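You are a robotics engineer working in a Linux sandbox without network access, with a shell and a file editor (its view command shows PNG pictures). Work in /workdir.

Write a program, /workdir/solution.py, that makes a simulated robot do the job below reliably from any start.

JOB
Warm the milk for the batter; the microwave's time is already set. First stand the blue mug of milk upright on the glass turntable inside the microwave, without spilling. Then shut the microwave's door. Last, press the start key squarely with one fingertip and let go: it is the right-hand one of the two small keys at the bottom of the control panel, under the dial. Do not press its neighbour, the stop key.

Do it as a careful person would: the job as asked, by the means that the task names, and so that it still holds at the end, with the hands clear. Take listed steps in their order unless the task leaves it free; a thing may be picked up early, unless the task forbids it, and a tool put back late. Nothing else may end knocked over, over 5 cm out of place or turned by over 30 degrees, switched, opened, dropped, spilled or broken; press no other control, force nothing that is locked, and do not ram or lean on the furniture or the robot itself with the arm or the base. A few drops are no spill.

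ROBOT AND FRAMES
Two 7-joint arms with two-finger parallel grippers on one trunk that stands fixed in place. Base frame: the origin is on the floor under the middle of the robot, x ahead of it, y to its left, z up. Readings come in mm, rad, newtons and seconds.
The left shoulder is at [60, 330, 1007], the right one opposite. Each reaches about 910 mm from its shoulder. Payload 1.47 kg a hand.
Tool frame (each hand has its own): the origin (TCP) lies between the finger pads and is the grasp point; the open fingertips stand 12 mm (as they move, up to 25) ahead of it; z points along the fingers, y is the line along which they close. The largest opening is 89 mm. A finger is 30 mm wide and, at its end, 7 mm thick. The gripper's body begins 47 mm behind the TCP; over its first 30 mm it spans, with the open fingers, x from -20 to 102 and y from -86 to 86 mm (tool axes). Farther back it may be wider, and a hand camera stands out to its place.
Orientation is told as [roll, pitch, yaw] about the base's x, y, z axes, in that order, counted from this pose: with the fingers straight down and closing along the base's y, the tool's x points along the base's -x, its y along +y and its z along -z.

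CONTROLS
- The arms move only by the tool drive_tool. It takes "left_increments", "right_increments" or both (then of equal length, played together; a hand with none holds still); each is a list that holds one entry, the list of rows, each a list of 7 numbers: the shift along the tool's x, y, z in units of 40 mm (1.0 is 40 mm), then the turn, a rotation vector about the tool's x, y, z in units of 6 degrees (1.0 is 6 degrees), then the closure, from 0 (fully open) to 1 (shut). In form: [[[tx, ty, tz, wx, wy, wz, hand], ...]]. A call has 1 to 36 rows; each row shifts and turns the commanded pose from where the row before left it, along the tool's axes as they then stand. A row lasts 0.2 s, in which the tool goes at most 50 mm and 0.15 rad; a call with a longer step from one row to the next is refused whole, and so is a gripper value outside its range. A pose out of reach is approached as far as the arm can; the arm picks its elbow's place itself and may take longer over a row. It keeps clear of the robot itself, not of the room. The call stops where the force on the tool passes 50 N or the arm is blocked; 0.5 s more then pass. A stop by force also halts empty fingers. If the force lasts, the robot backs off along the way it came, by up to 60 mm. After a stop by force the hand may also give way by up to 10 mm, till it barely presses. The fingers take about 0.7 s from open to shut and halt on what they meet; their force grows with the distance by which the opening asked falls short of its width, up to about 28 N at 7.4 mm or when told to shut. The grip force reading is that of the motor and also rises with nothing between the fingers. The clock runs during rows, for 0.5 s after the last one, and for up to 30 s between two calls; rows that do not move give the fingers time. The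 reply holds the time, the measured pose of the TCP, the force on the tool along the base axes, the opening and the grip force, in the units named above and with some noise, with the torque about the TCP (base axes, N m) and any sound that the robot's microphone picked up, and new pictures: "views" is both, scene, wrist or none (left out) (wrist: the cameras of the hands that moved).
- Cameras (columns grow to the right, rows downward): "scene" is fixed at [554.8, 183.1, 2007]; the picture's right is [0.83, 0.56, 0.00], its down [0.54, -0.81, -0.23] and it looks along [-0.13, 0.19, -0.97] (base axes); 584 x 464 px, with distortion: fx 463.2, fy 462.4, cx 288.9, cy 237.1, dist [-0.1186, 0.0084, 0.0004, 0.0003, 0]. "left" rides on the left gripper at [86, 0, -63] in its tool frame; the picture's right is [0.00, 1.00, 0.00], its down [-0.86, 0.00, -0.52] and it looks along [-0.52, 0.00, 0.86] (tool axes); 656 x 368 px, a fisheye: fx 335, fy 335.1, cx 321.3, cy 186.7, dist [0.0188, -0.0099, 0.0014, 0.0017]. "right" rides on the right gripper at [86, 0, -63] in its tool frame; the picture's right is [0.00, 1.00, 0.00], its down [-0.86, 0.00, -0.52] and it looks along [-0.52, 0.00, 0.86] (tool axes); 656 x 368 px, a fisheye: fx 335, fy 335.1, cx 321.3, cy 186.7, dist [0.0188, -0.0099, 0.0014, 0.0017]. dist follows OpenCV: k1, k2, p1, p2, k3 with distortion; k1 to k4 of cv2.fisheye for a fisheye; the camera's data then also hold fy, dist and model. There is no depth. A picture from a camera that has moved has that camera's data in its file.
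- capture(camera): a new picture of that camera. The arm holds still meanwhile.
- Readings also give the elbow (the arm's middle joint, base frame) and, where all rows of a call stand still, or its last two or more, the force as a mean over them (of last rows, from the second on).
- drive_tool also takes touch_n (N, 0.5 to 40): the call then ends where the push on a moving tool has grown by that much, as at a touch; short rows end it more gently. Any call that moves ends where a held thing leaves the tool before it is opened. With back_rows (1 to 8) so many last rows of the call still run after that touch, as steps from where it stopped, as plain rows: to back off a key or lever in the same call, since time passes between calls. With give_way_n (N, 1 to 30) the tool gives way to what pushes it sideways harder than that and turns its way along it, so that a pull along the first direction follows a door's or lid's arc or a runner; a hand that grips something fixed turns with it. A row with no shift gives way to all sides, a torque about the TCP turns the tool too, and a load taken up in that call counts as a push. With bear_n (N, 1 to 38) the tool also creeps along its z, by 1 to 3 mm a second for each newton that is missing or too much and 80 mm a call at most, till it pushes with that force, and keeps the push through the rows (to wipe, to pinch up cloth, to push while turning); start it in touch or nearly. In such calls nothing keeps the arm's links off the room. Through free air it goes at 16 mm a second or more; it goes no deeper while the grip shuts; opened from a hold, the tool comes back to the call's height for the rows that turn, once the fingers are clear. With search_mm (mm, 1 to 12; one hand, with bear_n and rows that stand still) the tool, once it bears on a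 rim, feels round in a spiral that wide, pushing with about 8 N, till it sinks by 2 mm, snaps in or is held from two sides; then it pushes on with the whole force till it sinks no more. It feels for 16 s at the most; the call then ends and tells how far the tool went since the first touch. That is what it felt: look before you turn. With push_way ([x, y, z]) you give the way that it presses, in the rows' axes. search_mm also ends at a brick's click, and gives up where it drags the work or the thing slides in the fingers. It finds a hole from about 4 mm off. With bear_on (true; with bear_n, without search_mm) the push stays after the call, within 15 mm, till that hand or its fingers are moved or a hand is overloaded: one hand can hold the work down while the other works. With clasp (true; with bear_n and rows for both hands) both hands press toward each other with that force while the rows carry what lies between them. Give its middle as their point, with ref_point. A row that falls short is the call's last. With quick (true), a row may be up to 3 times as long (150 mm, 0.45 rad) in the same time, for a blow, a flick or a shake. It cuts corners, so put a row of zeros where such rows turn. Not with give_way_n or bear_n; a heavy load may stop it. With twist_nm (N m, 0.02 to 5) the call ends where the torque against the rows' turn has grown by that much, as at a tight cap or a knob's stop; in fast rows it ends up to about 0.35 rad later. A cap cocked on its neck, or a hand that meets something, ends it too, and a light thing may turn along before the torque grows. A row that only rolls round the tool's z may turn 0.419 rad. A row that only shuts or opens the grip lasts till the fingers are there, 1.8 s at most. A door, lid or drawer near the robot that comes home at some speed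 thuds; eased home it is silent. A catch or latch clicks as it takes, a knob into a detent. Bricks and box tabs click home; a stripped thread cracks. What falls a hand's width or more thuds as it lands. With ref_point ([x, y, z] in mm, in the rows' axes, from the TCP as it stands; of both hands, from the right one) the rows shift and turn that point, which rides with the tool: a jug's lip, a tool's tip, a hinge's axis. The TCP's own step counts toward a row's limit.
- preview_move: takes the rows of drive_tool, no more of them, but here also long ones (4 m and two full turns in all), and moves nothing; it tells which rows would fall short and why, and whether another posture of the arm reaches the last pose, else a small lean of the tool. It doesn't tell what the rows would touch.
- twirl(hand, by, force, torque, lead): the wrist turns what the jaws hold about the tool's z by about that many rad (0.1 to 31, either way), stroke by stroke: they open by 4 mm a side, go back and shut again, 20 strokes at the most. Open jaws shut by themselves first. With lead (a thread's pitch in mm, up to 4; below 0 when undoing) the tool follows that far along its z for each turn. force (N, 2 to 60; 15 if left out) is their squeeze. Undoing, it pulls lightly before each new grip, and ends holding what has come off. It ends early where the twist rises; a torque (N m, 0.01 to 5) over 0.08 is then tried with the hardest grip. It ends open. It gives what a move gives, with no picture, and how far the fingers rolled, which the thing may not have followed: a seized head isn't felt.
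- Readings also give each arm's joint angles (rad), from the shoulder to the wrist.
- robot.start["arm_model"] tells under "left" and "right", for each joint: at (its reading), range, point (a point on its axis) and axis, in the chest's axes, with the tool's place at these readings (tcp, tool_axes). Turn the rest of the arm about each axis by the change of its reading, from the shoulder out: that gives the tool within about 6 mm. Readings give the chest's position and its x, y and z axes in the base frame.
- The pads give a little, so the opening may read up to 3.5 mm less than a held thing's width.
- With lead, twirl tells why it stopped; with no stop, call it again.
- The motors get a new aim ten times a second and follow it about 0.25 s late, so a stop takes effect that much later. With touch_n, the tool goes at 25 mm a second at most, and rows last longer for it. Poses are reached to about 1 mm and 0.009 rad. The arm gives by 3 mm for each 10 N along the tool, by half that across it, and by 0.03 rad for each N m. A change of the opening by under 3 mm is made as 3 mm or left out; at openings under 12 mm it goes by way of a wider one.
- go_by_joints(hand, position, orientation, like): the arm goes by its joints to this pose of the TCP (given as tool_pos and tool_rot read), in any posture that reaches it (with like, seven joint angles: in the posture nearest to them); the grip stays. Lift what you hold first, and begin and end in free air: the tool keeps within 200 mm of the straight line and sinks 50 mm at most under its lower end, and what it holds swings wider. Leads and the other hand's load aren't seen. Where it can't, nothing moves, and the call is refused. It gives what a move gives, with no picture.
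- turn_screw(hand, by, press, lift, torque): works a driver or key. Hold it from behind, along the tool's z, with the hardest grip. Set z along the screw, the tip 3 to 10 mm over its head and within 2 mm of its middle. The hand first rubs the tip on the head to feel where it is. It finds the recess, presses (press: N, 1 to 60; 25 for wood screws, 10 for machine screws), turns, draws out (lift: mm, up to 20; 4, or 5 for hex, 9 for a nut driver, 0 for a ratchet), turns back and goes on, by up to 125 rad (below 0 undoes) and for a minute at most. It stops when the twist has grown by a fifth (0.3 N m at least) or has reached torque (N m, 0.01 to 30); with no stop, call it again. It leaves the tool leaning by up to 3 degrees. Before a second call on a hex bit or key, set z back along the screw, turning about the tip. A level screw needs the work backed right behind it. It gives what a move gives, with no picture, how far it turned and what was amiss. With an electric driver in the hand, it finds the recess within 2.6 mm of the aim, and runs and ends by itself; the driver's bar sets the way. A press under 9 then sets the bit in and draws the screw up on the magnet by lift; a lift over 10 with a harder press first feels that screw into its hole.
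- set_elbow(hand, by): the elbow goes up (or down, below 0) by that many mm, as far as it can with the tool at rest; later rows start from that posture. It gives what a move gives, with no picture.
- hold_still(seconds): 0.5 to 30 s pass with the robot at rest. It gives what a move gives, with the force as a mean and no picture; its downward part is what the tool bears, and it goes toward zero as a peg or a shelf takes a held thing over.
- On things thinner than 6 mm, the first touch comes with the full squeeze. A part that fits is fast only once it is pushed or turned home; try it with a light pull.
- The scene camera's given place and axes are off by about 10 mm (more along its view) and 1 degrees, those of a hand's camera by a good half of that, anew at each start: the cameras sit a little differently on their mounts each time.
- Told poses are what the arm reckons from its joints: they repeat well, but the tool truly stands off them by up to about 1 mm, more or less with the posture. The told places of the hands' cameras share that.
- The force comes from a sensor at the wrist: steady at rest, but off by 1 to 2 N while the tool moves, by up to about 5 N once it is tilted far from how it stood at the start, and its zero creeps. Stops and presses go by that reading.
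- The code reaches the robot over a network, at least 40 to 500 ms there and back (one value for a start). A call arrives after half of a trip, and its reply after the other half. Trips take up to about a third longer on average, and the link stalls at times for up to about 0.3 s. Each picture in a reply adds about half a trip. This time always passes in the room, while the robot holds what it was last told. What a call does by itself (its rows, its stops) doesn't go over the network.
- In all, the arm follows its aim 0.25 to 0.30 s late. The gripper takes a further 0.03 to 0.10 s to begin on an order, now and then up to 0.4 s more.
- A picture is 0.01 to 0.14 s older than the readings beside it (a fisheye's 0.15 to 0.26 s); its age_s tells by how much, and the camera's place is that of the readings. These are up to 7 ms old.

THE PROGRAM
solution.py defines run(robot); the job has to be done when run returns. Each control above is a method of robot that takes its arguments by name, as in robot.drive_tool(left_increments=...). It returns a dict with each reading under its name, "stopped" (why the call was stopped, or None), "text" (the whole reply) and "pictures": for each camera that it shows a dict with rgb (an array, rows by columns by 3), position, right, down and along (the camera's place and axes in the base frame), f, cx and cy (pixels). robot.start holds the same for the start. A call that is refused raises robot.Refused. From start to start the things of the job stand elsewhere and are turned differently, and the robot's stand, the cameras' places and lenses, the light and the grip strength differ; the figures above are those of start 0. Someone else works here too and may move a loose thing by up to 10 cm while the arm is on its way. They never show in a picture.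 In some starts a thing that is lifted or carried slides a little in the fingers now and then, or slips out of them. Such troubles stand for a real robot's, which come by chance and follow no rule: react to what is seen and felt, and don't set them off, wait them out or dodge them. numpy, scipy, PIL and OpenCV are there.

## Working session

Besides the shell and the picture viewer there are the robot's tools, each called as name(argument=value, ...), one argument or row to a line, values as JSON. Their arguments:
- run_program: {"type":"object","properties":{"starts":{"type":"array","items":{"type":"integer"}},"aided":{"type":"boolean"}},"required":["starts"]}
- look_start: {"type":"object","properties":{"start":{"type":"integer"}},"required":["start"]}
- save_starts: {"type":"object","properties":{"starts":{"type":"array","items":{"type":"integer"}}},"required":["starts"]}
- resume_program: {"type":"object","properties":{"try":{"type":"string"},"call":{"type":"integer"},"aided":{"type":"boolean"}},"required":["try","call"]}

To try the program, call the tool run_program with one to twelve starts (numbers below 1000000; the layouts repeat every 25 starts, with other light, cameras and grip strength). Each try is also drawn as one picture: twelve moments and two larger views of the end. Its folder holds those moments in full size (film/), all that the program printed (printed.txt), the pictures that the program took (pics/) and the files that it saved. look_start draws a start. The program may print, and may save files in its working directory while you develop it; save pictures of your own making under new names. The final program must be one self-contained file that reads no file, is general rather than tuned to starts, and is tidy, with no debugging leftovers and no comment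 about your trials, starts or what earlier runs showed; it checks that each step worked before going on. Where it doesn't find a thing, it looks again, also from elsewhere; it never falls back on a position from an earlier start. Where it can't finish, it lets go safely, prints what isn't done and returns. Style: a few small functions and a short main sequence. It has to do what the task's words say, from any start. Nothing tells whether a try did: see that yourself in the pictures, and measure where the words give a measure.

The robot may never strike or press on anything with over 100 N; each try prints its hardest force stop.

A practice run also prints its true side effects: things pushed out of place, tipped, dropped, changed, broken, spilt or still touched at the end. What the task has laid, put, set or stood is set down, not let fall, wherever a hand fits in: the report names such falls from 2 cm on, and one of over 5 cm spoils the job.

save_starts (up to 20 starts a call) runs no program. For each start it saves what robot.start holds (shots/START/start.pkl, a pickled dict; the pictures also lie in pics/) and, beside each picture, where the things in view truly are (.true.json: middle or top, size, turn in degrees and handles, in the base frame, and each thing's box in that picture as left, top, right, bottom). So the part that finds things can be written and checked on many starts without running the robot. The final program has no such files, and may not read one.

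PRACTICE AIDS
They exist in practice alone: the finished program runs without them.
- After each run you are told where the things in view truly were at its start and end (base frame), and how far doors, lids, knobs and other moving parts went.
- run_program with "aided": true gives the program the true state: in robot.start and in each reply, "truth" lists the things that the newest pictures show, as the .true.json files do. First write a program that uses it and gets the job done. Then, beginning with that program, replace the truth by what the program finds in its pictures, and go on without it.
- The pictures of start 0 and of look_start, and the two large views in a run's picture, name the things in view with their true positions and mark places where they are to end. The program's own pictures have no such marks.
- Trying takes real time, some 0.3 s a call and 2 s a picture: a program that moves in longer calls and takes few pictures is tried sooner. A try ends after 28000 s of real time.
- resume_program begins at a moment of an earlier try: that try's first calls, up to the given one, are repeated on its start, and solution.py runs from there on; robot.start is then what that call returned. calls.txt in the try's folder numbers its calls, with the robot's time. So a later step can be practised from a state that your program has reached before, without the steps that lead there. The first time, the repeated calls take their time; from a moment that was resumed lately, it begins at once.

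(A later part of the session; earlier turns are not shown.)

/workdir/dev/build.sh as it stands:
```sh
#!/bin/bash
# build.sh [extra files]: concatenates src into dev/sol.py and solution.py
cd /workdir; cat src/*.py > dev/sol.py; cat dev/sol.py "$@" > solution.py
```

```bash
cd /workdir && cat src/30_vision.py
```

```text
# ---------------------------------------------------------------- seeing

PLAIN, DARK, BRIGHT, WARM, UNSURE, BLUE = range(6)
BRIGHTNESS = np.array([1, 0, 2, 2, np.nan, 0])
OVEN_LOOKS = np.array([
    box((31, 385), (-485.6, 1.5), (924.5, 1197.5)),      # body
    box((1.5, 31), (-485.6, -376.5), (924.5, 1197.5)),   # control panel
    box((30.8, 31), (-376.5, -8.7), (932, 1186.6)),      # frame of the mouth
    box((30.6, 31), (-364, -27.5), (950, 1172)),         # lit mouth
    box((COUNTER_EDGE, 440), (-1100, 20), (909.8, COUNTER_Z)),
    box((5, 450), (-1150, -590), (909, 1270)),           # mixer and paper towel
])
OVEN_SHADES = [DARK, DARK, BRIGHT, WARM, BRIGHT, UNSURE]
FINGER_LOOKS = np.array([box((-14.8, 14.8), side * np.array([44.9, 52.4]), (-20, 10.1)) for side in (1, -1)]
                        + [box((-20, 20), side * np.array([44, 65]), (-40, -4)) for side in (1, -1)])
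FINGER_SHADES = [DARK, DARK, UNSURE, UNSURE]
MUG_LOOKS = np.array([
    cylinder(0, 0, (0, MUG_HEIGHT - 0.5), MUG_RADIUS),
    cylinder(0, 0, (94, MUG_HEIGHT), 37.3),              # white inside
    box((39, 68), (-6, 6), (76, 86)), box((65, 76), (-6, 6), (42, 80)), box((39, 68), (-6, 6), (22, 42)),
])
MUG_SHADES = [BLUE, BRIGHT, BLUE, BLUE, BLUE]
RIM_RADIUS, RIM_HEIGHT = 38.0, 96.0
MOUNT_PLAY = {"scene": np.array([7, 7, 14, 0.012, 0.012, 0.012]),
              "left": np.array([4, 4, 9, 0.008, 0.008, 0.008]),
              "right": np.array([4, 4, 9, 0.008, 0.008, 0.008])}


def unit(vectors):
    return vectors / np.linalg.norm(vectors, axis=-1, keepdims=True)


def nudge(numbers):
    """The pose that shifts by the first three numbers and turns by the last three."""
    pose = shift(*np.moveaxis(numbers[..., :3], -1, 0))
    pose[..., :3, :3] = Rotation.from_rotvec(numbers[..., 3:]).as_matrix()
    return pose


def cast(eye, rays, solids, shades):
    """The shade of the first solid that each ray meets."""
    solids = np.moveaxis(solids.astype(np.float32)[..., None], -2, 0)
    dx, dy, dz = np.moveaxis(rays.astype(np.float32)[..., None, :, :], -1, 0)
    x, y, z = (np.float32(eye[k]) - solids[k] for k in range(3))
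    cos, sin, radius = np.cos(solids[6]), np.sin(solids[6]), solids[7]
    near, far = 0, np.inf
    with np.errstate(all="ignore"):
        for start, way, half in ((cos * x + sin * y, cos * dx + sin * dy, solids[3] + radius),
                                 (cos * y - sin * x, cos * dy - sin * dx, solids[4] + radius),
                                 (z, dz, solids[5])):
            middle, half = -start / way, half / abs(way)
            near, far = np.maximum(near, middle - half), np.minimum(far, middle + half)
        if radius.any():
            flat = dx * dx + dy * dy
            middle = -(x * dx + y * dy) / flat
            half = np.where(radius > 0, np.sqrt(radius ** 2 * flat - (x * dy - y * dx) ** 2) / flat, np.inf)
            near, far = np.maximum(near, middle - half), np.minimum(far, middle + half)
    near = np.where(near < far, near, np.inf)
    return np.where(np.isfinite(near.min(-2)), np.array(shades)[near.argmin(-2)], PLAIN)


def sample(image, pixels):
    return map_coordinates(image, [pixels[..., 1], pixels[..., 0]], order=1, cval=np.nan)


class View:
    """A picture with its camera's pose, and what of it the robot's own body leaves clear."""

    def __init__(self, camera, picture, rig, mounts):
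        self.camera, self.mounts, self.dist = camera, mounts, np.array(picture["dist"], float)
        self.fisheye = picture["model"] == "fisheye"
        self.lens = np.array([[picture["f"], 0, picture["cx"]], [0, picture["fy"], picture["cy"]], [0, 0, 1]])
        self.told = np.eye(4)
        self.told[:3] = np.column_stack([picture[key] for key in ("right", "down", "along", "position")])
        self.open_hand = rig.pose(camera) if camera in SIDE and rig.gap(camera) > OPEN_GAP - 2 else None
        red, green, blue = np.moveaxis(cv2.GaussianBlur(picture["rgb"].astype(np.float32), (0, 0), 0.8), 2, 0)
        grey = (red + green + blue) / 3
        self.grey = grey / max(np.percentile(grey, 90), 1)
        self.blue, self.warm = (tint - np.median(tint) for tint in
                                (np.log((blue + 20) / (green + 20)), np.log((red + 20) / (blue + 20))))
        self.white = np.log(self.grey + 0.15) - 2 * self.blue
        self.clear = self.clear_of_robot(rig)
        self.screens = np.zeros((0, 8))     # the door and the mug, in the oven's frame
        self.agreement = 0.0                # the share of the oven's edges that lie where they should

    @property
    def pose(self):
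        return self.told @ nudge(self.mounts[self.camera])

    def project(self, points, pose=None):
        pose = self.pose if pose is None else pose
        x, y, z = np.moveaxis((points - pose[:3, 3]) @ pose[:3, :3], -1, 0)
        k, off_axis = self.dist, np.hypot(x, y) + 1e-9
        if self.fisheye:
            angle = np.minimum(np.arctan2(off_axis, z), 1.5)
            scale = angle * np.polyval([*k[::-1], 1], angle ** 2) / off_axis
            u, v = x * scale, y * scale
        else:
            x, y = x / np.maximum(z, off_axis / 1.3), y / np.maximum(z, off_axis / 1.3)
            r2 = x * x + y * y
            scale = np.polyval([k[4], k[1], k[0], 1], r2) + 2 * k[2] * y + 2 * k[3] * x
            u, v = x * scale + k[3] * r2, y * scale + k[2] * r2
        return np.stack([u, v], -1) * np.diag(self.lens)[:2] + self.lens[:2, 2]

    def rays(self, pixels):
        undistort = cv2.fisheye.undistortPoints if self.fisheye else cv2.undistortPoints
        flat = undistort(pixels.reshape(-1, 1, 2).astype(float), self.lens, self.dist)[:, 0]
        return unit(np.c_[flat, np.ones(len(flat))]) @ self.pose[:3, :3].T

    def grid(self, spacing):
        rows, columns = self.grey.shape
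        return np.stack(np.meshgrid(np.arange(spacing / 2, columns - 1, spacing),
                                    np.arange(spacing / 2, rows - 1, spacing)), -1)

    def clear_of_robot(self, rig):
        pixels, eye = self.grid(4), self.pose[:3, 3]
        rays = self.rays(pixels)
        clear = cast(eye, rays, TRUNK, [DARK] * len(TRUNK)) == PLAIN
        for hand in SIDE:
            centres, radii = arm_balls(hand, rig.q[hand], rig.gap(hand))
            distances = np.linalg.norm(centres - eye, axis=1)
            sines = (radii + 6 + distances / 60) / distances
            seen = sines < 0.8
            clear &= (rays @ unit(centres - eye)[seen].T < np.sqrt(1 - sines[seen] ** 2)).all(1)
        return cv2.resize(np.float32(clear).reshape(pixels.shape[:2]), self.grey.shape[::-1])

    def evidence(self, spacing):
        """Rays through clear pixels, and how much each pixel speaks for each shade."""
        pixels = self.grid(spacing).reshape(-1, 2)
        pixels = pixels[sample(self.clear, pixels) > 0.5]
        grey, warm = sample(self.grey, pixels), sample(self.warm, pixels)
        ramp = lambda values, levels: np.interp(values, levels[::2], levels[1::2])
        table = np.zeros((len(BRIGHTNESS), len(pixels)))
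        table[DARK] = ramp(grey, (0.3, 1, 0.55, -1.5))
        table[BRIGHT] = ramp(grey, (0.35, -1.5, 0.7, 0.7))
        table[WARM] = np.minimum(ramp(warm, (0.05, -1, 0.3, 3)), ramp(grey, (0.2, -1.5, 0.45, 3)))
        return self.rays(pixels), table * spacing ** 2 / self.grey.size


def best_fit(score, guesses, spread, rounds=9):
    """The row of numbers with the highest score, sought ever closer round the best guesses."""
    for scale in 0.62 ** np.arange(rounds):
        scores = np.concatenate([score(some) for some in np.array_split(guesses, len(guesses) // 30 + 1)])
        best = guesses[np.argsort(-scores)[:12]]
        guesses = np.repeat(best, 14, 0)
        guesses = np.vstack([best, guesses + scale * RNG.normal(0, spread, guesses.shape)])
    return best[0], scores.max()


def oven_scorer(views, spacing):
    """A function that tells how well ovens with their doors at given angles match the views."""
    evidence = [(view.pose[:3, 3], *view.evidence(spacing)) for view in views]

    def score(ovens, doors):
        solids = joined(placed(OVEN_LOOKS, ovens), placed(DOOR[:1], door_pose(ovens, doors)))
        return sum(table[cast(eye, rays, solids, OVEN_SHADES + [DARK]), np.arange(len(rays))].sum(-1)
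                   for eye, rays, table in evidence)

    return score


def search_oven(views):
    """The oven's pose and its door's angle, roughly, wherever it faces the robot."""
    score = oven_scorer(views, 18)
    ovens = lambda rows: upright(rows[..., 0], rows[..., 1], 0, rows[..., 2]) @ shift(-100, 240)
    guesses = RNG.uniform((300, -900, -1.4, 1.2), (1100, 900, 1.4, 1.9), (5000, 4))
    row, _ = best_fit(lambda rows: score(ovens(rows), rows[:, 3]), guesses, (40, 40, 0.12, 0.15))
    return ovens(row), row[3]


def door_angle(views, oven, expected):
    """How far the door stands open; where the views leave a doubt, the expected angle decides."""
    angles = rad(np.arange(0, 125, 0.5))
    score = oven_scorer(views, 6)
    scores = np.concatenate([score(oven, some) for some in np.array_split(angles, 25)])
    return angles[(scores - 0.03 * np.minimum(abs(angles - expected), 0.3)).argmax()]


def box_edges(solids, spacing):
    """Points along the edges of unturned boxes, and the edges' directions."""
    points, ways = [], []
    for solid in solids:
        for way, a, b in ((np.roll([1, 0, 0], k), np.roll([0, 1, 0], k), np.roll([0, 0, 1], k)) for k in range(3)):
            length = solid[3:6] @ way
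            along = np.arange(spacing / 2 - length, length - spacing / 2, spacing)[:, None] * way
            points += [solid[:3] + solid[3:6] * corner + along for corner in (a + b, a - b, b - a, -a - b)]
            ways += [np.tile(way, (4 * len(along), 1))]
    return np.vstack(points), np.vstack(ways)


def match_edges(view, frame, edges, solids, shades, reach, masked):
    """The edges' points that part two shades, where the view has them, their normals and search ranges."""
    points, ways = edges
    pose = np.linalg.inv(frame) @ view.pose
    sight = points - pose[:3, 3]
    aside = 0.1 * unit(np.cross(ways, sight))
    before, beyond = (BRIGHTNESS[cast(pose[:3, 3], sight + side * aside, solids, shades)] for side in (-1, 1))
    pixels = view.project(points, pose)
    usable = np.flatnonzero((abs(beyond - before) > 0) & (sample(view.clear, pixels) > (0.99 if masked else -1)))
    usable = usable[np.unique(pixels[usable] // 7, axis=0, return_index=True)[1]]
    points, pixels = points[usable], pixels[usable]
    along = unit(view.project(points + ways[usable], pose) - pixels)
    brighter = view.project(points + aside[usable] * np.sign(beyond - before)[usable, None], pose) - pixels
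    normals = unit(brighter - along * (brighter * along).sum(1, keepdims=True))
    ranges = np.clip(reach * view.lens[0, 0] / np.linalg.norm(sight[usable], axis=1), 2 + reach / 5, 30)
    shares = np.linspace(-1, 1, 61)
    tried = pixels[:, None] + shares[:, None] * (ranges[:, None] * normals)[:, None]
    rises = np.nan_to_num(np.mean([sample(view.grey, tried + (k * along + normals)[:, None])
                                   - sample(view.grey, tried + (k * along - normals)[:, None])
                                   for k in (-2, 0, 2)], 0))
    found = tried[np.arange(len(tried)), (rises * (1 - 0.5 * shares ** 2)).argmax(1)]
    found[rises.max(1) < 0.03] = np.nan
    return points, found, normals, ranges


OVEN_EDGES, FINGER_EDGES = box_edges(OVEN_LOOKS[[0, 1, 2, 4]], 4), box_edges(FINGER_LOOKS[:2], 1.5)


def fit_oven(views, oven, mounts, reaches):
    """Fit the oven's pose and the cameras' mounts to edges, sought within ever fewer mm.

    Also tells for each view what share of the oven's edges lie where they should.
    """
    play = np.concatenate([MOUNT_PLAY[camera] for camera in mounts])
    moved = lambda numbers: oven @ upright(numbers[0], numbers[1], 0, numbers[2] / 300)

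    def misses(numbers):
        mounts.update(zip(mounts, (numbers[3:] * play).reshape(-1, 6)))
        return [((view.project(apply(moved(numbers) if frame is None else frame, points)) - found)
                 * normals).sum(1) / ranges for view, frame, points, found, normals, ranges in matches]

    def costs(numbers):
        ratios = np.nan_to_num(np.concatenate(misses(numbers))) / 0.3
        return np.r_[0.4 * np.sign(ratios) * np.sqrt(np.log1p(ratios ** 2)), numbers[:3] / 200, numbers[3:]]

    for reach in reaches:
        matches = [(view, None, *match_edges(view, oven, OVEN_EDGES, joined(OVEN_LOOKS, view.screens),
                                             OVEN_SHADES + [UNSURE] * len(view.screens), reach, True))
                   for view in views]
        matches += [(view, view.open_hand, *match_edges(view, view.open_hand, FINGER_EDGES, FINGER_LOOKS,
                                                        FINGER_SHADES, reach / 2, False))
                    for view in views if view.open_hand is not None]
        start = np.r_[0, 0, 0, np.concatenate(list(mounts.values())) / play]
        numbers = least_squares(costs, start, max_nfev=8).x
        shares = [(abs(some) < 0.6).sum() / max(len(some), 15) for some in misses(numbers)[:len(views)]]
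        oven = moved(numbers)
    return oven, shares


def screens(oven, door, mug):
    """The door and the mug in the oven's frame, grown by as much as they may be misjudged."""
    solids = [placed(DOOR, door_pose(np.eye(4), door)) + [0, 0, 0, 8, 8, 4, 0, 0]]
    if mug is not None:
        solids.append(placed(np.array([cylinder(0, 0, (0, MUG_HEIGHT + 8), 60)]), np.linalg.inv(oven) @ mug))
    return joined(*solids)


def blue_match(view, mugs, spacing, under_lamp=False):
    """How well the blue in a view agrees with mugs at these poses, from -1 to 1."""
    eye = view.pose[:3, 3]
    middles = mugs[:, :3, 3] + [0, 0, MUG_HEIGHT / 2]
    across = unit(np.cross(middles - eye, view.pose[:3, 1]))
    down = unit(np.cross(middles - eye, across))
    a, b = np.mgrid[-90:90:spacing, -90:90:spacing].reshape(2, -1, 1)
    near = np.hypot(a, b)[:, 0] < 90
    points = middles[:, None] + a[near] * across[:, None] + b[near] * down[:, None]
    pixels = view.project(points)
    clear = sample(view.clear, pixels) > 0.5
    seen = np.clip(np.nan_to_num(sample(view.blue, pixels)), -1 if under_lamp else 0.02, 0.2)
    expected = cast(eye, points - eye, placed(MUG_LOOKS, mugs), MUG_SHADES) == BLUE
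    seen, expected = (clear * (values - (clear * values).sum(1, keepdims=True) / (clear.sum(1, keepdims=True) + 1))
                      for values in (seen, expected))
    return (seen * expected).mean(1) / np.sqrt(((seen ** 2).mean(1) + 0.0004) * ((expected ** 2).mean(1) + 0.02))


def rim_match(view, mugs, width):
    """How clearly the white rims of mugs at these poses stand out in a view, from -1 to 1."""
    angles = np.linspace(0, 2 * np.pi, 60, endpoint=False)
    circle = np.c_[np.cos(angles), np.sin(angles), 0 * angles]
    rims = mugs @ shift(z=RIM_HEIGHT)
    inner, outer = (sample(view.white, view.project(apply(rims, circle * (RIM_RADIUS + side * width))))
                    for side in (-1, 1))
    return np.clip(np.nan_to_num(inner - outer) / 0.4, -1, 1).mean(1)


def refine_mug(view, mug, under_lamp=False):
    """The best place of a standing mug near a guess, and its match, up to 2."""
    mugs = lambda rows: mug @ shift(*rows.T)
    width = np.linalg.norm(view.pose[:3, 3] - mug[:3, 3]) / 250
    score = lambda rows: blue_match(view, mugs(rows), 4, under_lamp) + rim_match(view, mugs(rows), width)
    row, match = best_fit(score, RNG.normal(0, 7, (200, 2)), 3, 5)
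    return mugs(row), match


def search_mug(view, oven, under_lamp):
    """The pose of the mug on the counter, or else in the oven, and its match, up to 2."""
    floor = TURNTABLE[2] if under_lamp else COUNTER_Z
    low, high = ((30, -345), (345, -45)) if under_lamp else ((COUNTER_EDGE, -1300), (120, 20))
    mugs = lambda rows: oven @ upright(rows[..., 0], rows[..., 1], floor, rows[..., 2])
    spots = RNG.uniform(low, high, (4000, 2))
    pixels = view.project(apply(oven, np.c_[spots, floor + RNG.uniform(30, 90, len(spots))]))
    blueness = np.nan_to_num(sample(view.blue, pixels), nan=-1) - (sample(view.clear, pixels) < 0.5)
    spots = np.repeat(spots[np.argsort(-blueness)[:100]], 25, 0)
    guesses = np.c_[RNG.normal(spots, 30), RNG.uniform(-np.pi, np.pi, len(spots))]
    row, _ = best_fit(lambda rows: blue_match(view, mugs(rows), 9, under_lamp), guesses, (14, 14, 1.2), 5)
    turned = refine_mug(view, mugs(row), under_lamp)[0] @ turn("z", rad(np.arange(0, 360, 2)))
    return refine_mug(view, turned[blue_match(view, turned, 3, under_lamp).argmax()], under_lamp)


def slide_of(view, mug, tool):
    """How far a held mug's rim has sunk and how far it has tilted from a pose, and the rim's match."""
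    grip = upright(*(mug[:3, 3] + [0, 0, RIM_HEIGHT]), yaw_of(tool @ turn("z", np.pi / 2)))
    mugs = lambda rows: grip @ shift(*rows[:, :3].T) @ turn("x", rows[:, 3]) @ shift(z=-RIM_HEIGHT)
    guesses = RNG.uniform((-4, -12, -30, -0.3), (4, 12, 8, 0.3), (9000, 4))
    row, _ = best_fit(lambda rows: rim_match(view, mugs(rows), 1.2), guesses, (2, 2, 3, 0.06), 4)
    row, match = best_fit(lambda rows: rim_match(view, mugs(rows), 0.6), row[None], (1, 1, 1, 0.02), 6)
    return -row[2], abs(row[3]), match


def display_patch(view, oven):
    """The clock on the control panel, seen head on and scaled to unit length."""
    y, z = np.mgrid[-470:-392:1.0, 1135:1170:1.0].reshape(2, -1)
    patch = np.nan_to_num(sample(view.grey, view.project(apply(oven, np.c_[1.5 + 0 * y, y, z]))))
    return (patch - patch.mean()) / (np.linalg.norm(patch - patch.mean()) + 1e-9)
```

```bash
cd /workdir && cat src/40_rig.py src/50_main.py
```

```text
# ---------------------------------------------------------------- moving

FINGERS_DOWN = np.diag([-1.0, 1.0, -1.0])


def rows_along(poses, step, closure):
    """Lists of drive_tool rows through the poses; each list starts and ends gently."""
    moves = np.linalg.inv(poses[:-1]) @ poses[1:]
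    twists = Rotation.from_matrix(moves[:, :3, :3]).as_rotvec()
    lengths = np.maximum(np.linalg.norm(moves[:, :3, 3], axis=1), 320 * np.linalg.norm(twists, axis=1))
    marks = np.r_[0, np.cumsum(lengths + 1e-6)]
    calls = int(np.ceil(marks[-1] / step / 32))
    count = int(np.ceil(marks[-1] / step / calls)) + 4
    speeds = np.minimum(np.minimum(np.arange(count), np.arange(count)[::-1]) + 1, 3)
    shares = np.r_[0, np.cumsum(speeds)] / speeds.sum()
    for call in range(calls):
        at = np.interp((call + shares) / calls * marks[-1], marks, np.arange(len(marks)))
        leg = np.minimum(at.astype(int), len(moves) - 1)
        stops = poses[leg] @ nudge(np.c_[moves[leg, :3, 3], twists[leg]] * (at - leg)[:, None])
        hops = np.linalg.inv(stops[:-1]) @ stops[1:]
        turns = Rotation.from_matrix(hops[:, :3, :3]).as_rotvec(degrees=True)
        yield np.c_[hops[:, :3, 3] / 40, turns / 6, np.full(count, closure)].tolist()


def distance(pose, other):
    return np.linalg.norm(pose[..., :3, 3] - other[..., :3, 3], axis=-1)


class Rig:
    """The robot with its latest readings."""

    def __init__(self, robot):
        self.robot, self.reading, self.clicks = robot, robot.start, 0
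        self.closure = {hand: 0.0 for hand in SIDE}
        self.q = {hand: np.array(robot.start[f"{hand}_joint angles"]) for hand in SIDE}

    def note(self, reply):
        self.reading = reply
        self.q.update({hand: np.array(reply[f"{hand}_joint angles"]) for hand in SIDE})
        self.clicks += any(line.startswith("heard") and "click" in line for line in reply["text"].splitlines())
        return reply

    def pose(self, hand):
        pose = shift(*self.reading[f"{hand}_tool_pos"])
        pose[:3, :3] = Rotation.from_euler("xyz", self.reading[f"{hand}_tool_rot"]).as_matrix() @ FINGERS_DOWN
        return pose

    def gap(self, hand):
        return self.reading[f"{hand}_finger_gap"]

    def settle(self):
        self.note(self.robot.hold_still(seconds=0.5))

    def load(self, hand):
        """The downward force on a tool at rest."""
        self.settle()
        return -self.reading[f"{hand}_contact_force"][2]

    def picture(self, camera):
        self.settle()
        return self.robot.capture(camera=camera)["pictures"][camera]

    def drive(self, hand, poses, step=14.0, **options):
        """Move the tool through the poses at so many mm a row; tell why it stopped early, or None."""
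        poses = np.concatenate([self.pose(hand)[None], np.reshape(poses, (-1, 4, 4))])
        for rows in rows_along(poses, step, self.closure[hand]):
            reply = self.note(self.robot.drive_tool(**{f"{hand}_increments": [rows]}, **options))
            if reply["stopped"]:
                return reply["stopped"]
        return None

    def retrace(self, hand, poses, **options):
        """Go back to the first of the poses from wherever along them the tool stands."""
        return self.drive(hand, poses[distance(poses, self.pose(hand)).argmin()::-1], **options)

    def grip(self, hand, closure):
        if closure != self.closure[hand]:
            self.closure[hand] = closure
            self.note(self.robot.drive_tool(**{f"{hand}_increments": [[[0.0] * 6 + [closure]] * 4]}))

    def hop(self, hand, q, slack):
        """Go to a posture nearby: drive the tool there, then swing the elbow into its place."""
        poses = tool_at(hand, np.linspace(self.q[hand], q, 8))
        stopped = self.drive(hand, poses[1:], 40)
        if not stopped and abs(q - self.q[hand]).max() > slack:
            angles = Rotation.from_matrix(poses[-1, :3, :3] @ FINGERS_DOWN).as_euler("xyz")
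            with suppress(self.robot.Refused):
                stopped = self.note(self.robot.go_by_joints(
                    hand=hand, position=poses[-1, :3, 3].tolist(), orientation=angles.tolist(),
                    like=q.tolist()))["stopped"]
        if stopped:
            raise Failed(f"the {hand} arm met something ({stopped})")
        links = link_poses(hand, np.array([q, self.q[hand]]))
        return distance(*links).max() < 45 and abs(q - self.q[hand]).max() < 1

    def travel(self, world, hand, goal):
        """Take an empty hand through free air to a posture; tell whether the tool got there."""
        for _ in range(3):
            route = find_route(world, hand, goal, self.gap(hand))
            if route is None:
                break
            hops = [q for a, b in zip(route, route[1:])
                    for q in np.linspace(a, b, int(abs(b - a).max() / 0.6) + 2)[1:]]
            if all(self.hop(hand, q, 0.15) for q in hops[:-1]) and self.hop(hand, goal, 0.05):
                break
        return distance(self.pose(hand), tool_at(hand, goal)) < 15

    def rest(self, world, hand):
        there = distance(self.pose(hand), tool_at(hand, world.rest[hand])) < 15
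        if not there and not self.travel(world, hand, world.rest[hand]):
            raise Failed(f"the {hand} arm found no way to its rest")

    def begin(self, world, plan, closure=0.0):
        """Rest the other arm and bring the plan's hand to its first pose; tell whether that worked."""
        if plan is None:
            return False
        self.rest(world, OTHER[plan.hand])
        self.grip(plan.hand, closure)
        return self.travel(world, plan.hand, plan.start)


# ---------------------------------------------------------------- looking

def see(rig, world, camera):
    """A new view, with which the oven's pose and the cameras' mounts are refined."""
    view = View(camera, rig.picture(camera), rig, world.mounts)
    view.screens = screens(world.oven, world.door, world.mug)
    world.views.append(view)
    world.oven, shares = fit_oven(world.views, world.oven, world.mounts, (14, 8, 5, 3))
    view.agreement = shares[-1]
    return view


def look_at(rig, world, target, distance, elevation, heading=0.0):
    """Take a hand's camera to where it sees a point of the oven's frame; the view, or None."""
    for _ in range(2):
        plan = choose(world, view_options(world, target, distance, elevation, 300, heading), 900, 30)
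        if rig.begin(world, plan):
            return see(rig, world, plan.hand)
    return None


def find_oven(rig):
    """Find the oven and its door in the first pictures, or else from higher up."""
    pictures = rig.reading["pictures"]
    fixtures = np.vstack([TRUNK, box(*[(c - 60, c + 60) for c in pictures["scene"]["position"]])])
    views, mounts = [], {}
    for _ in range(3):
        mounts.update({camera: np.zeros(6) for camera in MOUNT_PLAY})
        views += [View(camera, pictures[camera], rig, mounts) for camera in MOUNT_PLAY]
        oven, door = search_oven(views)
        for view in views:
            view.screens = screens(oven, door, None)
        oven, shares = fit_oven(views, oven, mounts, (25, 14, 8, 5, 3))
        if sorted(shares)[-2] > 0.6:
            return World(oven, door_angle(views, oven, door), None, rig.q, {}, fixtures, views, mounts)
        for hand in SIDE:
            rig.drive(hand, shift(z=90) @ rig.pose(hand) @ turn("y", rad(25)), touch_n=6)
        pictures = {camera: rig.picture(camera) for camera in MOUNT_PLAY}
    raise Failed("the microwave was not found")


def survey(rig, world):
    """Rest the arms, then measure the oven from the front and note where the mug seems to be."""
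    world.rest = {hand: rest_posture(world, hand) for hand in SIDE}
    for hand in SIDE:
        rig.rest(world, hand)
    views = [see(rig, world, "scene")]
    for heading, elevation in ((0, 30), (20, 45), (-15, 45)):
        view = look_at(rig, world, (15, -260, 1040), 430, rad(elevation), rad(heading))
        views += [view] if view else []
        if view and view.agreement > 0.7:
            break
    world.door = door_angle(world.views, world.oven, world.door)
    world.rest = {hand: rest_posture(world, hand) for hand in SIDE}
    guess_mug(world, views)


def in_oven(world):
    return world.mug is not None and world.mug[2, 3] > COUNTER_Z + 25


def guess_mug(world, views):
    """Take the mug to be where these views show it best, if they show it at all."""
    sightings = [search_mug(view, world.oven, lamp) for view in views if view for lamp in {False, in_oven(world)}]
    mug, match = max(sightings, key=lambda sighting: sighting[1], default=(None, 0))
    if match > 0.3:
        world.mug = mug
    return match > 0.3


def inspect_mug(rig, world):
    """Measure the mug from close by, where it is thought to be; tell whether it stands there."""
    inside = in_oven(world)
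    spot = (np.linalg.inv(world.oven) @ world.mug)[:3, 3] + [0, 0, 55]
    view = look_at(rig, world, spot, *((380, rad(20)) if inside else (260, rad(58))))
    mug, match = search_mug(view, world.oven, inside) if view else (None, 0)
    seen = match > (0.8 if inside else 1.1)
    if seen:
        world.mug = upright(*mug[:3, 3], yaw_of(world.mug)) if inside else mug
    return seen


def find_mug(rig, world):
    """Find the mug standing: where it is expected, else from above, else along the counter."""
    if world.mug is not None and inspect_mug(rig, world):
        return
    for y in (None, -250, -650, -450, -900):
        view = see(rig, world, "scene") if y is None else look_at(rig, world, (-20, y, 980), 420, rad(40))
        if guess_mug(world, [view]) and inspect_mug(rig, world):
            return
    raise Failed("the mug was not seen standing")


# ---------------------------------------------------------------- the mug

def plan_carry(world, leniency):
    """A plan that takes the mug onto the turntable, or else nearer to it, and the way that it goes."""
    fallback = None
    for draw, count, good_enough in ((draw_insertions, 500, 3), (draw_insertions, 1000, 4 + leniency),
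                                     (draw_regrasps, 1000, np.inf), (draw_regrasps, 2500, np.inf)):
        ways = draw(world, count)
        plan = choose(world, carry_options(world, ways), 5 * count) if len(ways["x"]) else None
        if plan is not None:
            fallback = plan, {name: values[[plan.index]] for name, values in ways.items()}
            if plan.cost < good_enough:
                break
    if fallback is None:
        raise Failed("no way was found to take the mug")
    return fallback


def aim_at_mug(rig, world, hand, way):
    """Look once more from just before the mug; the options with the way set right, or None."""
    view = see(rig, world, hand)
    mug, match = refine_mug(view, world.mug, in_oven(world))
    if match < 0.8 or distance(mug, world.mug) > 8:
        guess_mug(world, [view, see(rig, world, "scene")])
        return None
    world.mug = mug
    options = carry_options(world, way)
    return options if still_fits(world, hand, options, 0) else None


def sits_well(rig, world, hand, mug_in_hand):
    """Whether the hand's camera shows the mug's rim where it was taken."""
    view = View(hand, rig.picture(hand), rig, world.mounts)
    sunk, tilt, match = slide_of(view, rig.pose(hand) @ mug_in_hand, rig.pose(hand))
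    return match > 0.35 and sunk < 7 and tilt < rad(8)


def carry(rig, world, hand, path, mug_in_hand, empty_load):
    """Carry the mug leg by leg; tell whether it got over its goal. Else it is left over a flat place."""
    entering = (path[HOVER] @ mug_in_hand)[2, 3] > TURNTABLE[2]
    marks = [GRASP, LIFTED, (IN_LANE + IN_FRONT) // 2, IN_FRONT, RISEN, HOVER]
    for start, end in zip(marks, marks[1:]):
        leg = path[start:end + 1]
        if rig.drive(hand, leg[1:], 4 if end == LIFTED else 14):
            if abs(rig.gap(hand) - 2 * MUG_RADIUS) < 4:
                rig.retrace(hand, leg, touch_n=8)
            return False
        if end != HOVER and rig.load(hand) - empty_load < 2:
            return False
        if entering and end in (IN_FRONT, RISEN) and not sits_well(rig, world, hand, mug_in_hand):
            return False
    return True


def set_down(rig, world, hand, mug_in_hand):
    """Lower the mug till it stands, and let go."""
    mug = rig.pose(hand) @ mug_in_hand
    over_turntable = distance(mug, world.oven @ shift(*TURNTABLE)) < 150
    floor = TURNTABLE[2] if over_turntable else COUNTER_Z
    fall = mug[2, 3] - floor
    if abs(rig.gap(hand) - 2 * MUG_RADIUS) < 4:
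        bottom = shift(z=-fall - 8) @ rig.pose(hand)
        if fall < 25 or not rig.drive(hand, shift(z=24) @ bottom, 3, touch_n=5):
            rig.drive(hand, bottom, 1.2, touch_n=5)
    rig.grip(hand, 0.0)
    world.mug = upright(*mug[:2, 3], floor, yaw_of(mug))


def move_mug(rig, world, hand, path):
    """Take the mug along a path. If it sits badly in the fingers, it is set down on the way."""
    arrived = False
    if not rig.drive(hand, path[:GRASP + 1], touch_n=6):
        empty_load = rig.load(hand)
        mug_in_hand = np.linalg.inv(path[GRASP]) @ world.mug
        rig.grip(hand, 1.0)
        try:
            if abs(rig.gap(hand) - 2 * MUG_RADIUS) < 4:
                arrived = carry(rig, world, hand, path, mug_in_hand, empty_load)
        finally:
            set_down(rig, world, hand, mug_in_hand)
    way_out = path[RELEASE + 1:] if arrived else rig.pose(hand) @ shift(z=-65)
    rig.drive(hand, way_out, touch_n=10)


def place_mug(rig, world):
    for attempt in range(12):
        find_mug(rig, world)
        if distance(world.mug, world.oven @ shift(*TURNTABLE)) < 90:
            return
        plan, way = plan_carry(world, attempt)
        options = aim_at_mug(rig, world, plan.hand, way) if rig.begin(world, plan) else None
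        if options is not None:
            move_mug(rig, world, plan.hand, options.paths[0])
    raise Failed("the mug could not be carried into the microwave")


# ---------------------------------------------------------------- the door and the key

def deeper(world, pose, by):
    """A pose shifted toward the back of the oven."""
    return shift(*(by * world.oven[:3, 0])) @ pose


def push_home(rig, world, hand, shut):
    """Press the door into its latch; tell whether a light touch then finds it flush."""
    for force in (22, 38):
        rig.drive(hand, deeper(world, shut, 18), 1.2, touch_n=force)
        rig.drive(hand, deeper(world, shut, -18), 5)
        rig.drive(hand, deeper(world, shut, -4), 1.5, touch_n=3)
        if distance(rig.pose(hand), shut) < 6.5:
            return True
    return False


def push_door(rig, world, angle):
    """Swing the door to an angle with the shut fingers; tell whether it is shut."""
    options = door_options(world, angle, 600)
    plan = choose(world, options)
    if not rig.begin(world, plan, 1.0) or not still_fits(world, plan.hand, options, plan.index):
        return False
    hand, swing = plan.hand, plan.path[:-2]
    near_shoulder = min(room_for_door(world, side, world.rest[side]) for side in SIDE) < 10
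    rig.drive(hand, swing, touch_n=5 if near_shoulder else 12)
    reached = distance(swing, rig.pose(hand)).argmin()
    through_swing = distance(swing[-1], rig.pose(hand)) < 25
    shut = angle == 0 and through_swing and push_home(rig, world, hand, swing[-1])
    rig.drive(hand, plan.path[-1] if through_swing else swing[reached::-1])
    expected = wrap(yaw_of(world.oven) - options.movers[plan.index, reached, 0, 6])
    view = View("scene", rig.picture("scene"), rig, world.mounts)
    world.door = 0.0 if shut else door_angle([view], world.oven, expected)
    if near_shoulder and not through_swing:
        raise Failed("the door meets the robot's shoulder")
    return shut


def shut_door(rig, world):
    if min(room_for_door(world, hand, world.rest[hand]) for hand in SIDE) < -SHOULDER_DOUBT:
        raise Failed("the robot's shoulder stands in the door's swing")
    for halfway in (45, 45, 60, 35, 50, 70, 30, 45):
        if push_door(rig, world, rad(halfway) if world.door > rad(halfway + 12) else 0):
            return
    raise Failed("the door did not latch")


def press_key(rig, world, plan, force):
    """Press the start key, if the panel is seen where it should be; tell whether the clock changed."""
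    hand, planned_for = plan.hand, world.oven
    before = display_patch(see(rig, world, hand), world.oven)
    way_in = plan.path[:KEY_STEPS[0] + 1]
    if not rig.drive(hand, way_in) and see(rig, world, hand).agreement > 0.6:
        near, key = world.oven @ np.linalg.inv(planned_for) @ plan.path[[KEY_STEPS[0], -1]]
        if not rig.drive(hand, [near, deeper(world, key, -4)], 4, touch_n=4):
            rig.drive(hand, deeper(world, key, 8 + 0.3 * force), 0.6, touch_n=force)
        rig.drive(hand, near, 6)
    rig.retrace(hand, way_in)
    after = display_patch(View(hand, rig.picture(hand), rig, world.mounts), world.oven)
    return before @ after < 0.93


def press_start(rig, world):
    for force in (8, 10, 15, 25, 35):
        options, clicks = key_options(world, 400), rig.clicks
        plan = choose(world, options)
        if rig.begin(world, plan) and still_fits(world, plan.hand, options, plan.index):
            if press_key(rig, world, plan, force):
                return
            if rig.clicks > clicks:
                raise Failed("the key clicked, but the clock was not seen to run")
    raise Failed("the start key could not be pressed")


def run(robot):
    rig = Rig(robot)
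    steps = {"standing the mug on the turntable": place_mug, "shutting the door": shut_door,
             "pressing the start key": press_start}
    try:
        world = find_oven(rig)
        survey(rig, world)
        for name, step in list(steps.items()):
            step(rig, world)
            del steps[name]
    except (Failed, robot.Refused) as trouble:
        print(f"Not done: {', '.join(steps)}; {trouble}.")
```

```bash
cd /workdir && cat dev/ed.py && dev/build.sh dev/trace.py && python -c "import ast;ast.parse(open('solution.py').read())" && ls runs | tail -5
```

```text
def sub(path,a,b,n=1):
    path='/workdir/'+path; s=open(path).read(); assert s.count(a)>=1,(path,a); open(path,'w').write(s.replace(a,b) if n==0 else s.replace(a,b,n))
def between(path,a,b,new):
    path='/workdir/'+path; s=open(path).read(); i=s.index(a); j=s.index(b,i) if b else len(s); open(path,'w').write(s[:i]+new+s[j:])
M,P,V,R,N='src/10_model.py','src/20_plan.py','src/30_vision.py','src/40_rig.py','src/50_main.py'
010_start1
011_start24
012_start17
013_start0
013_start10
```

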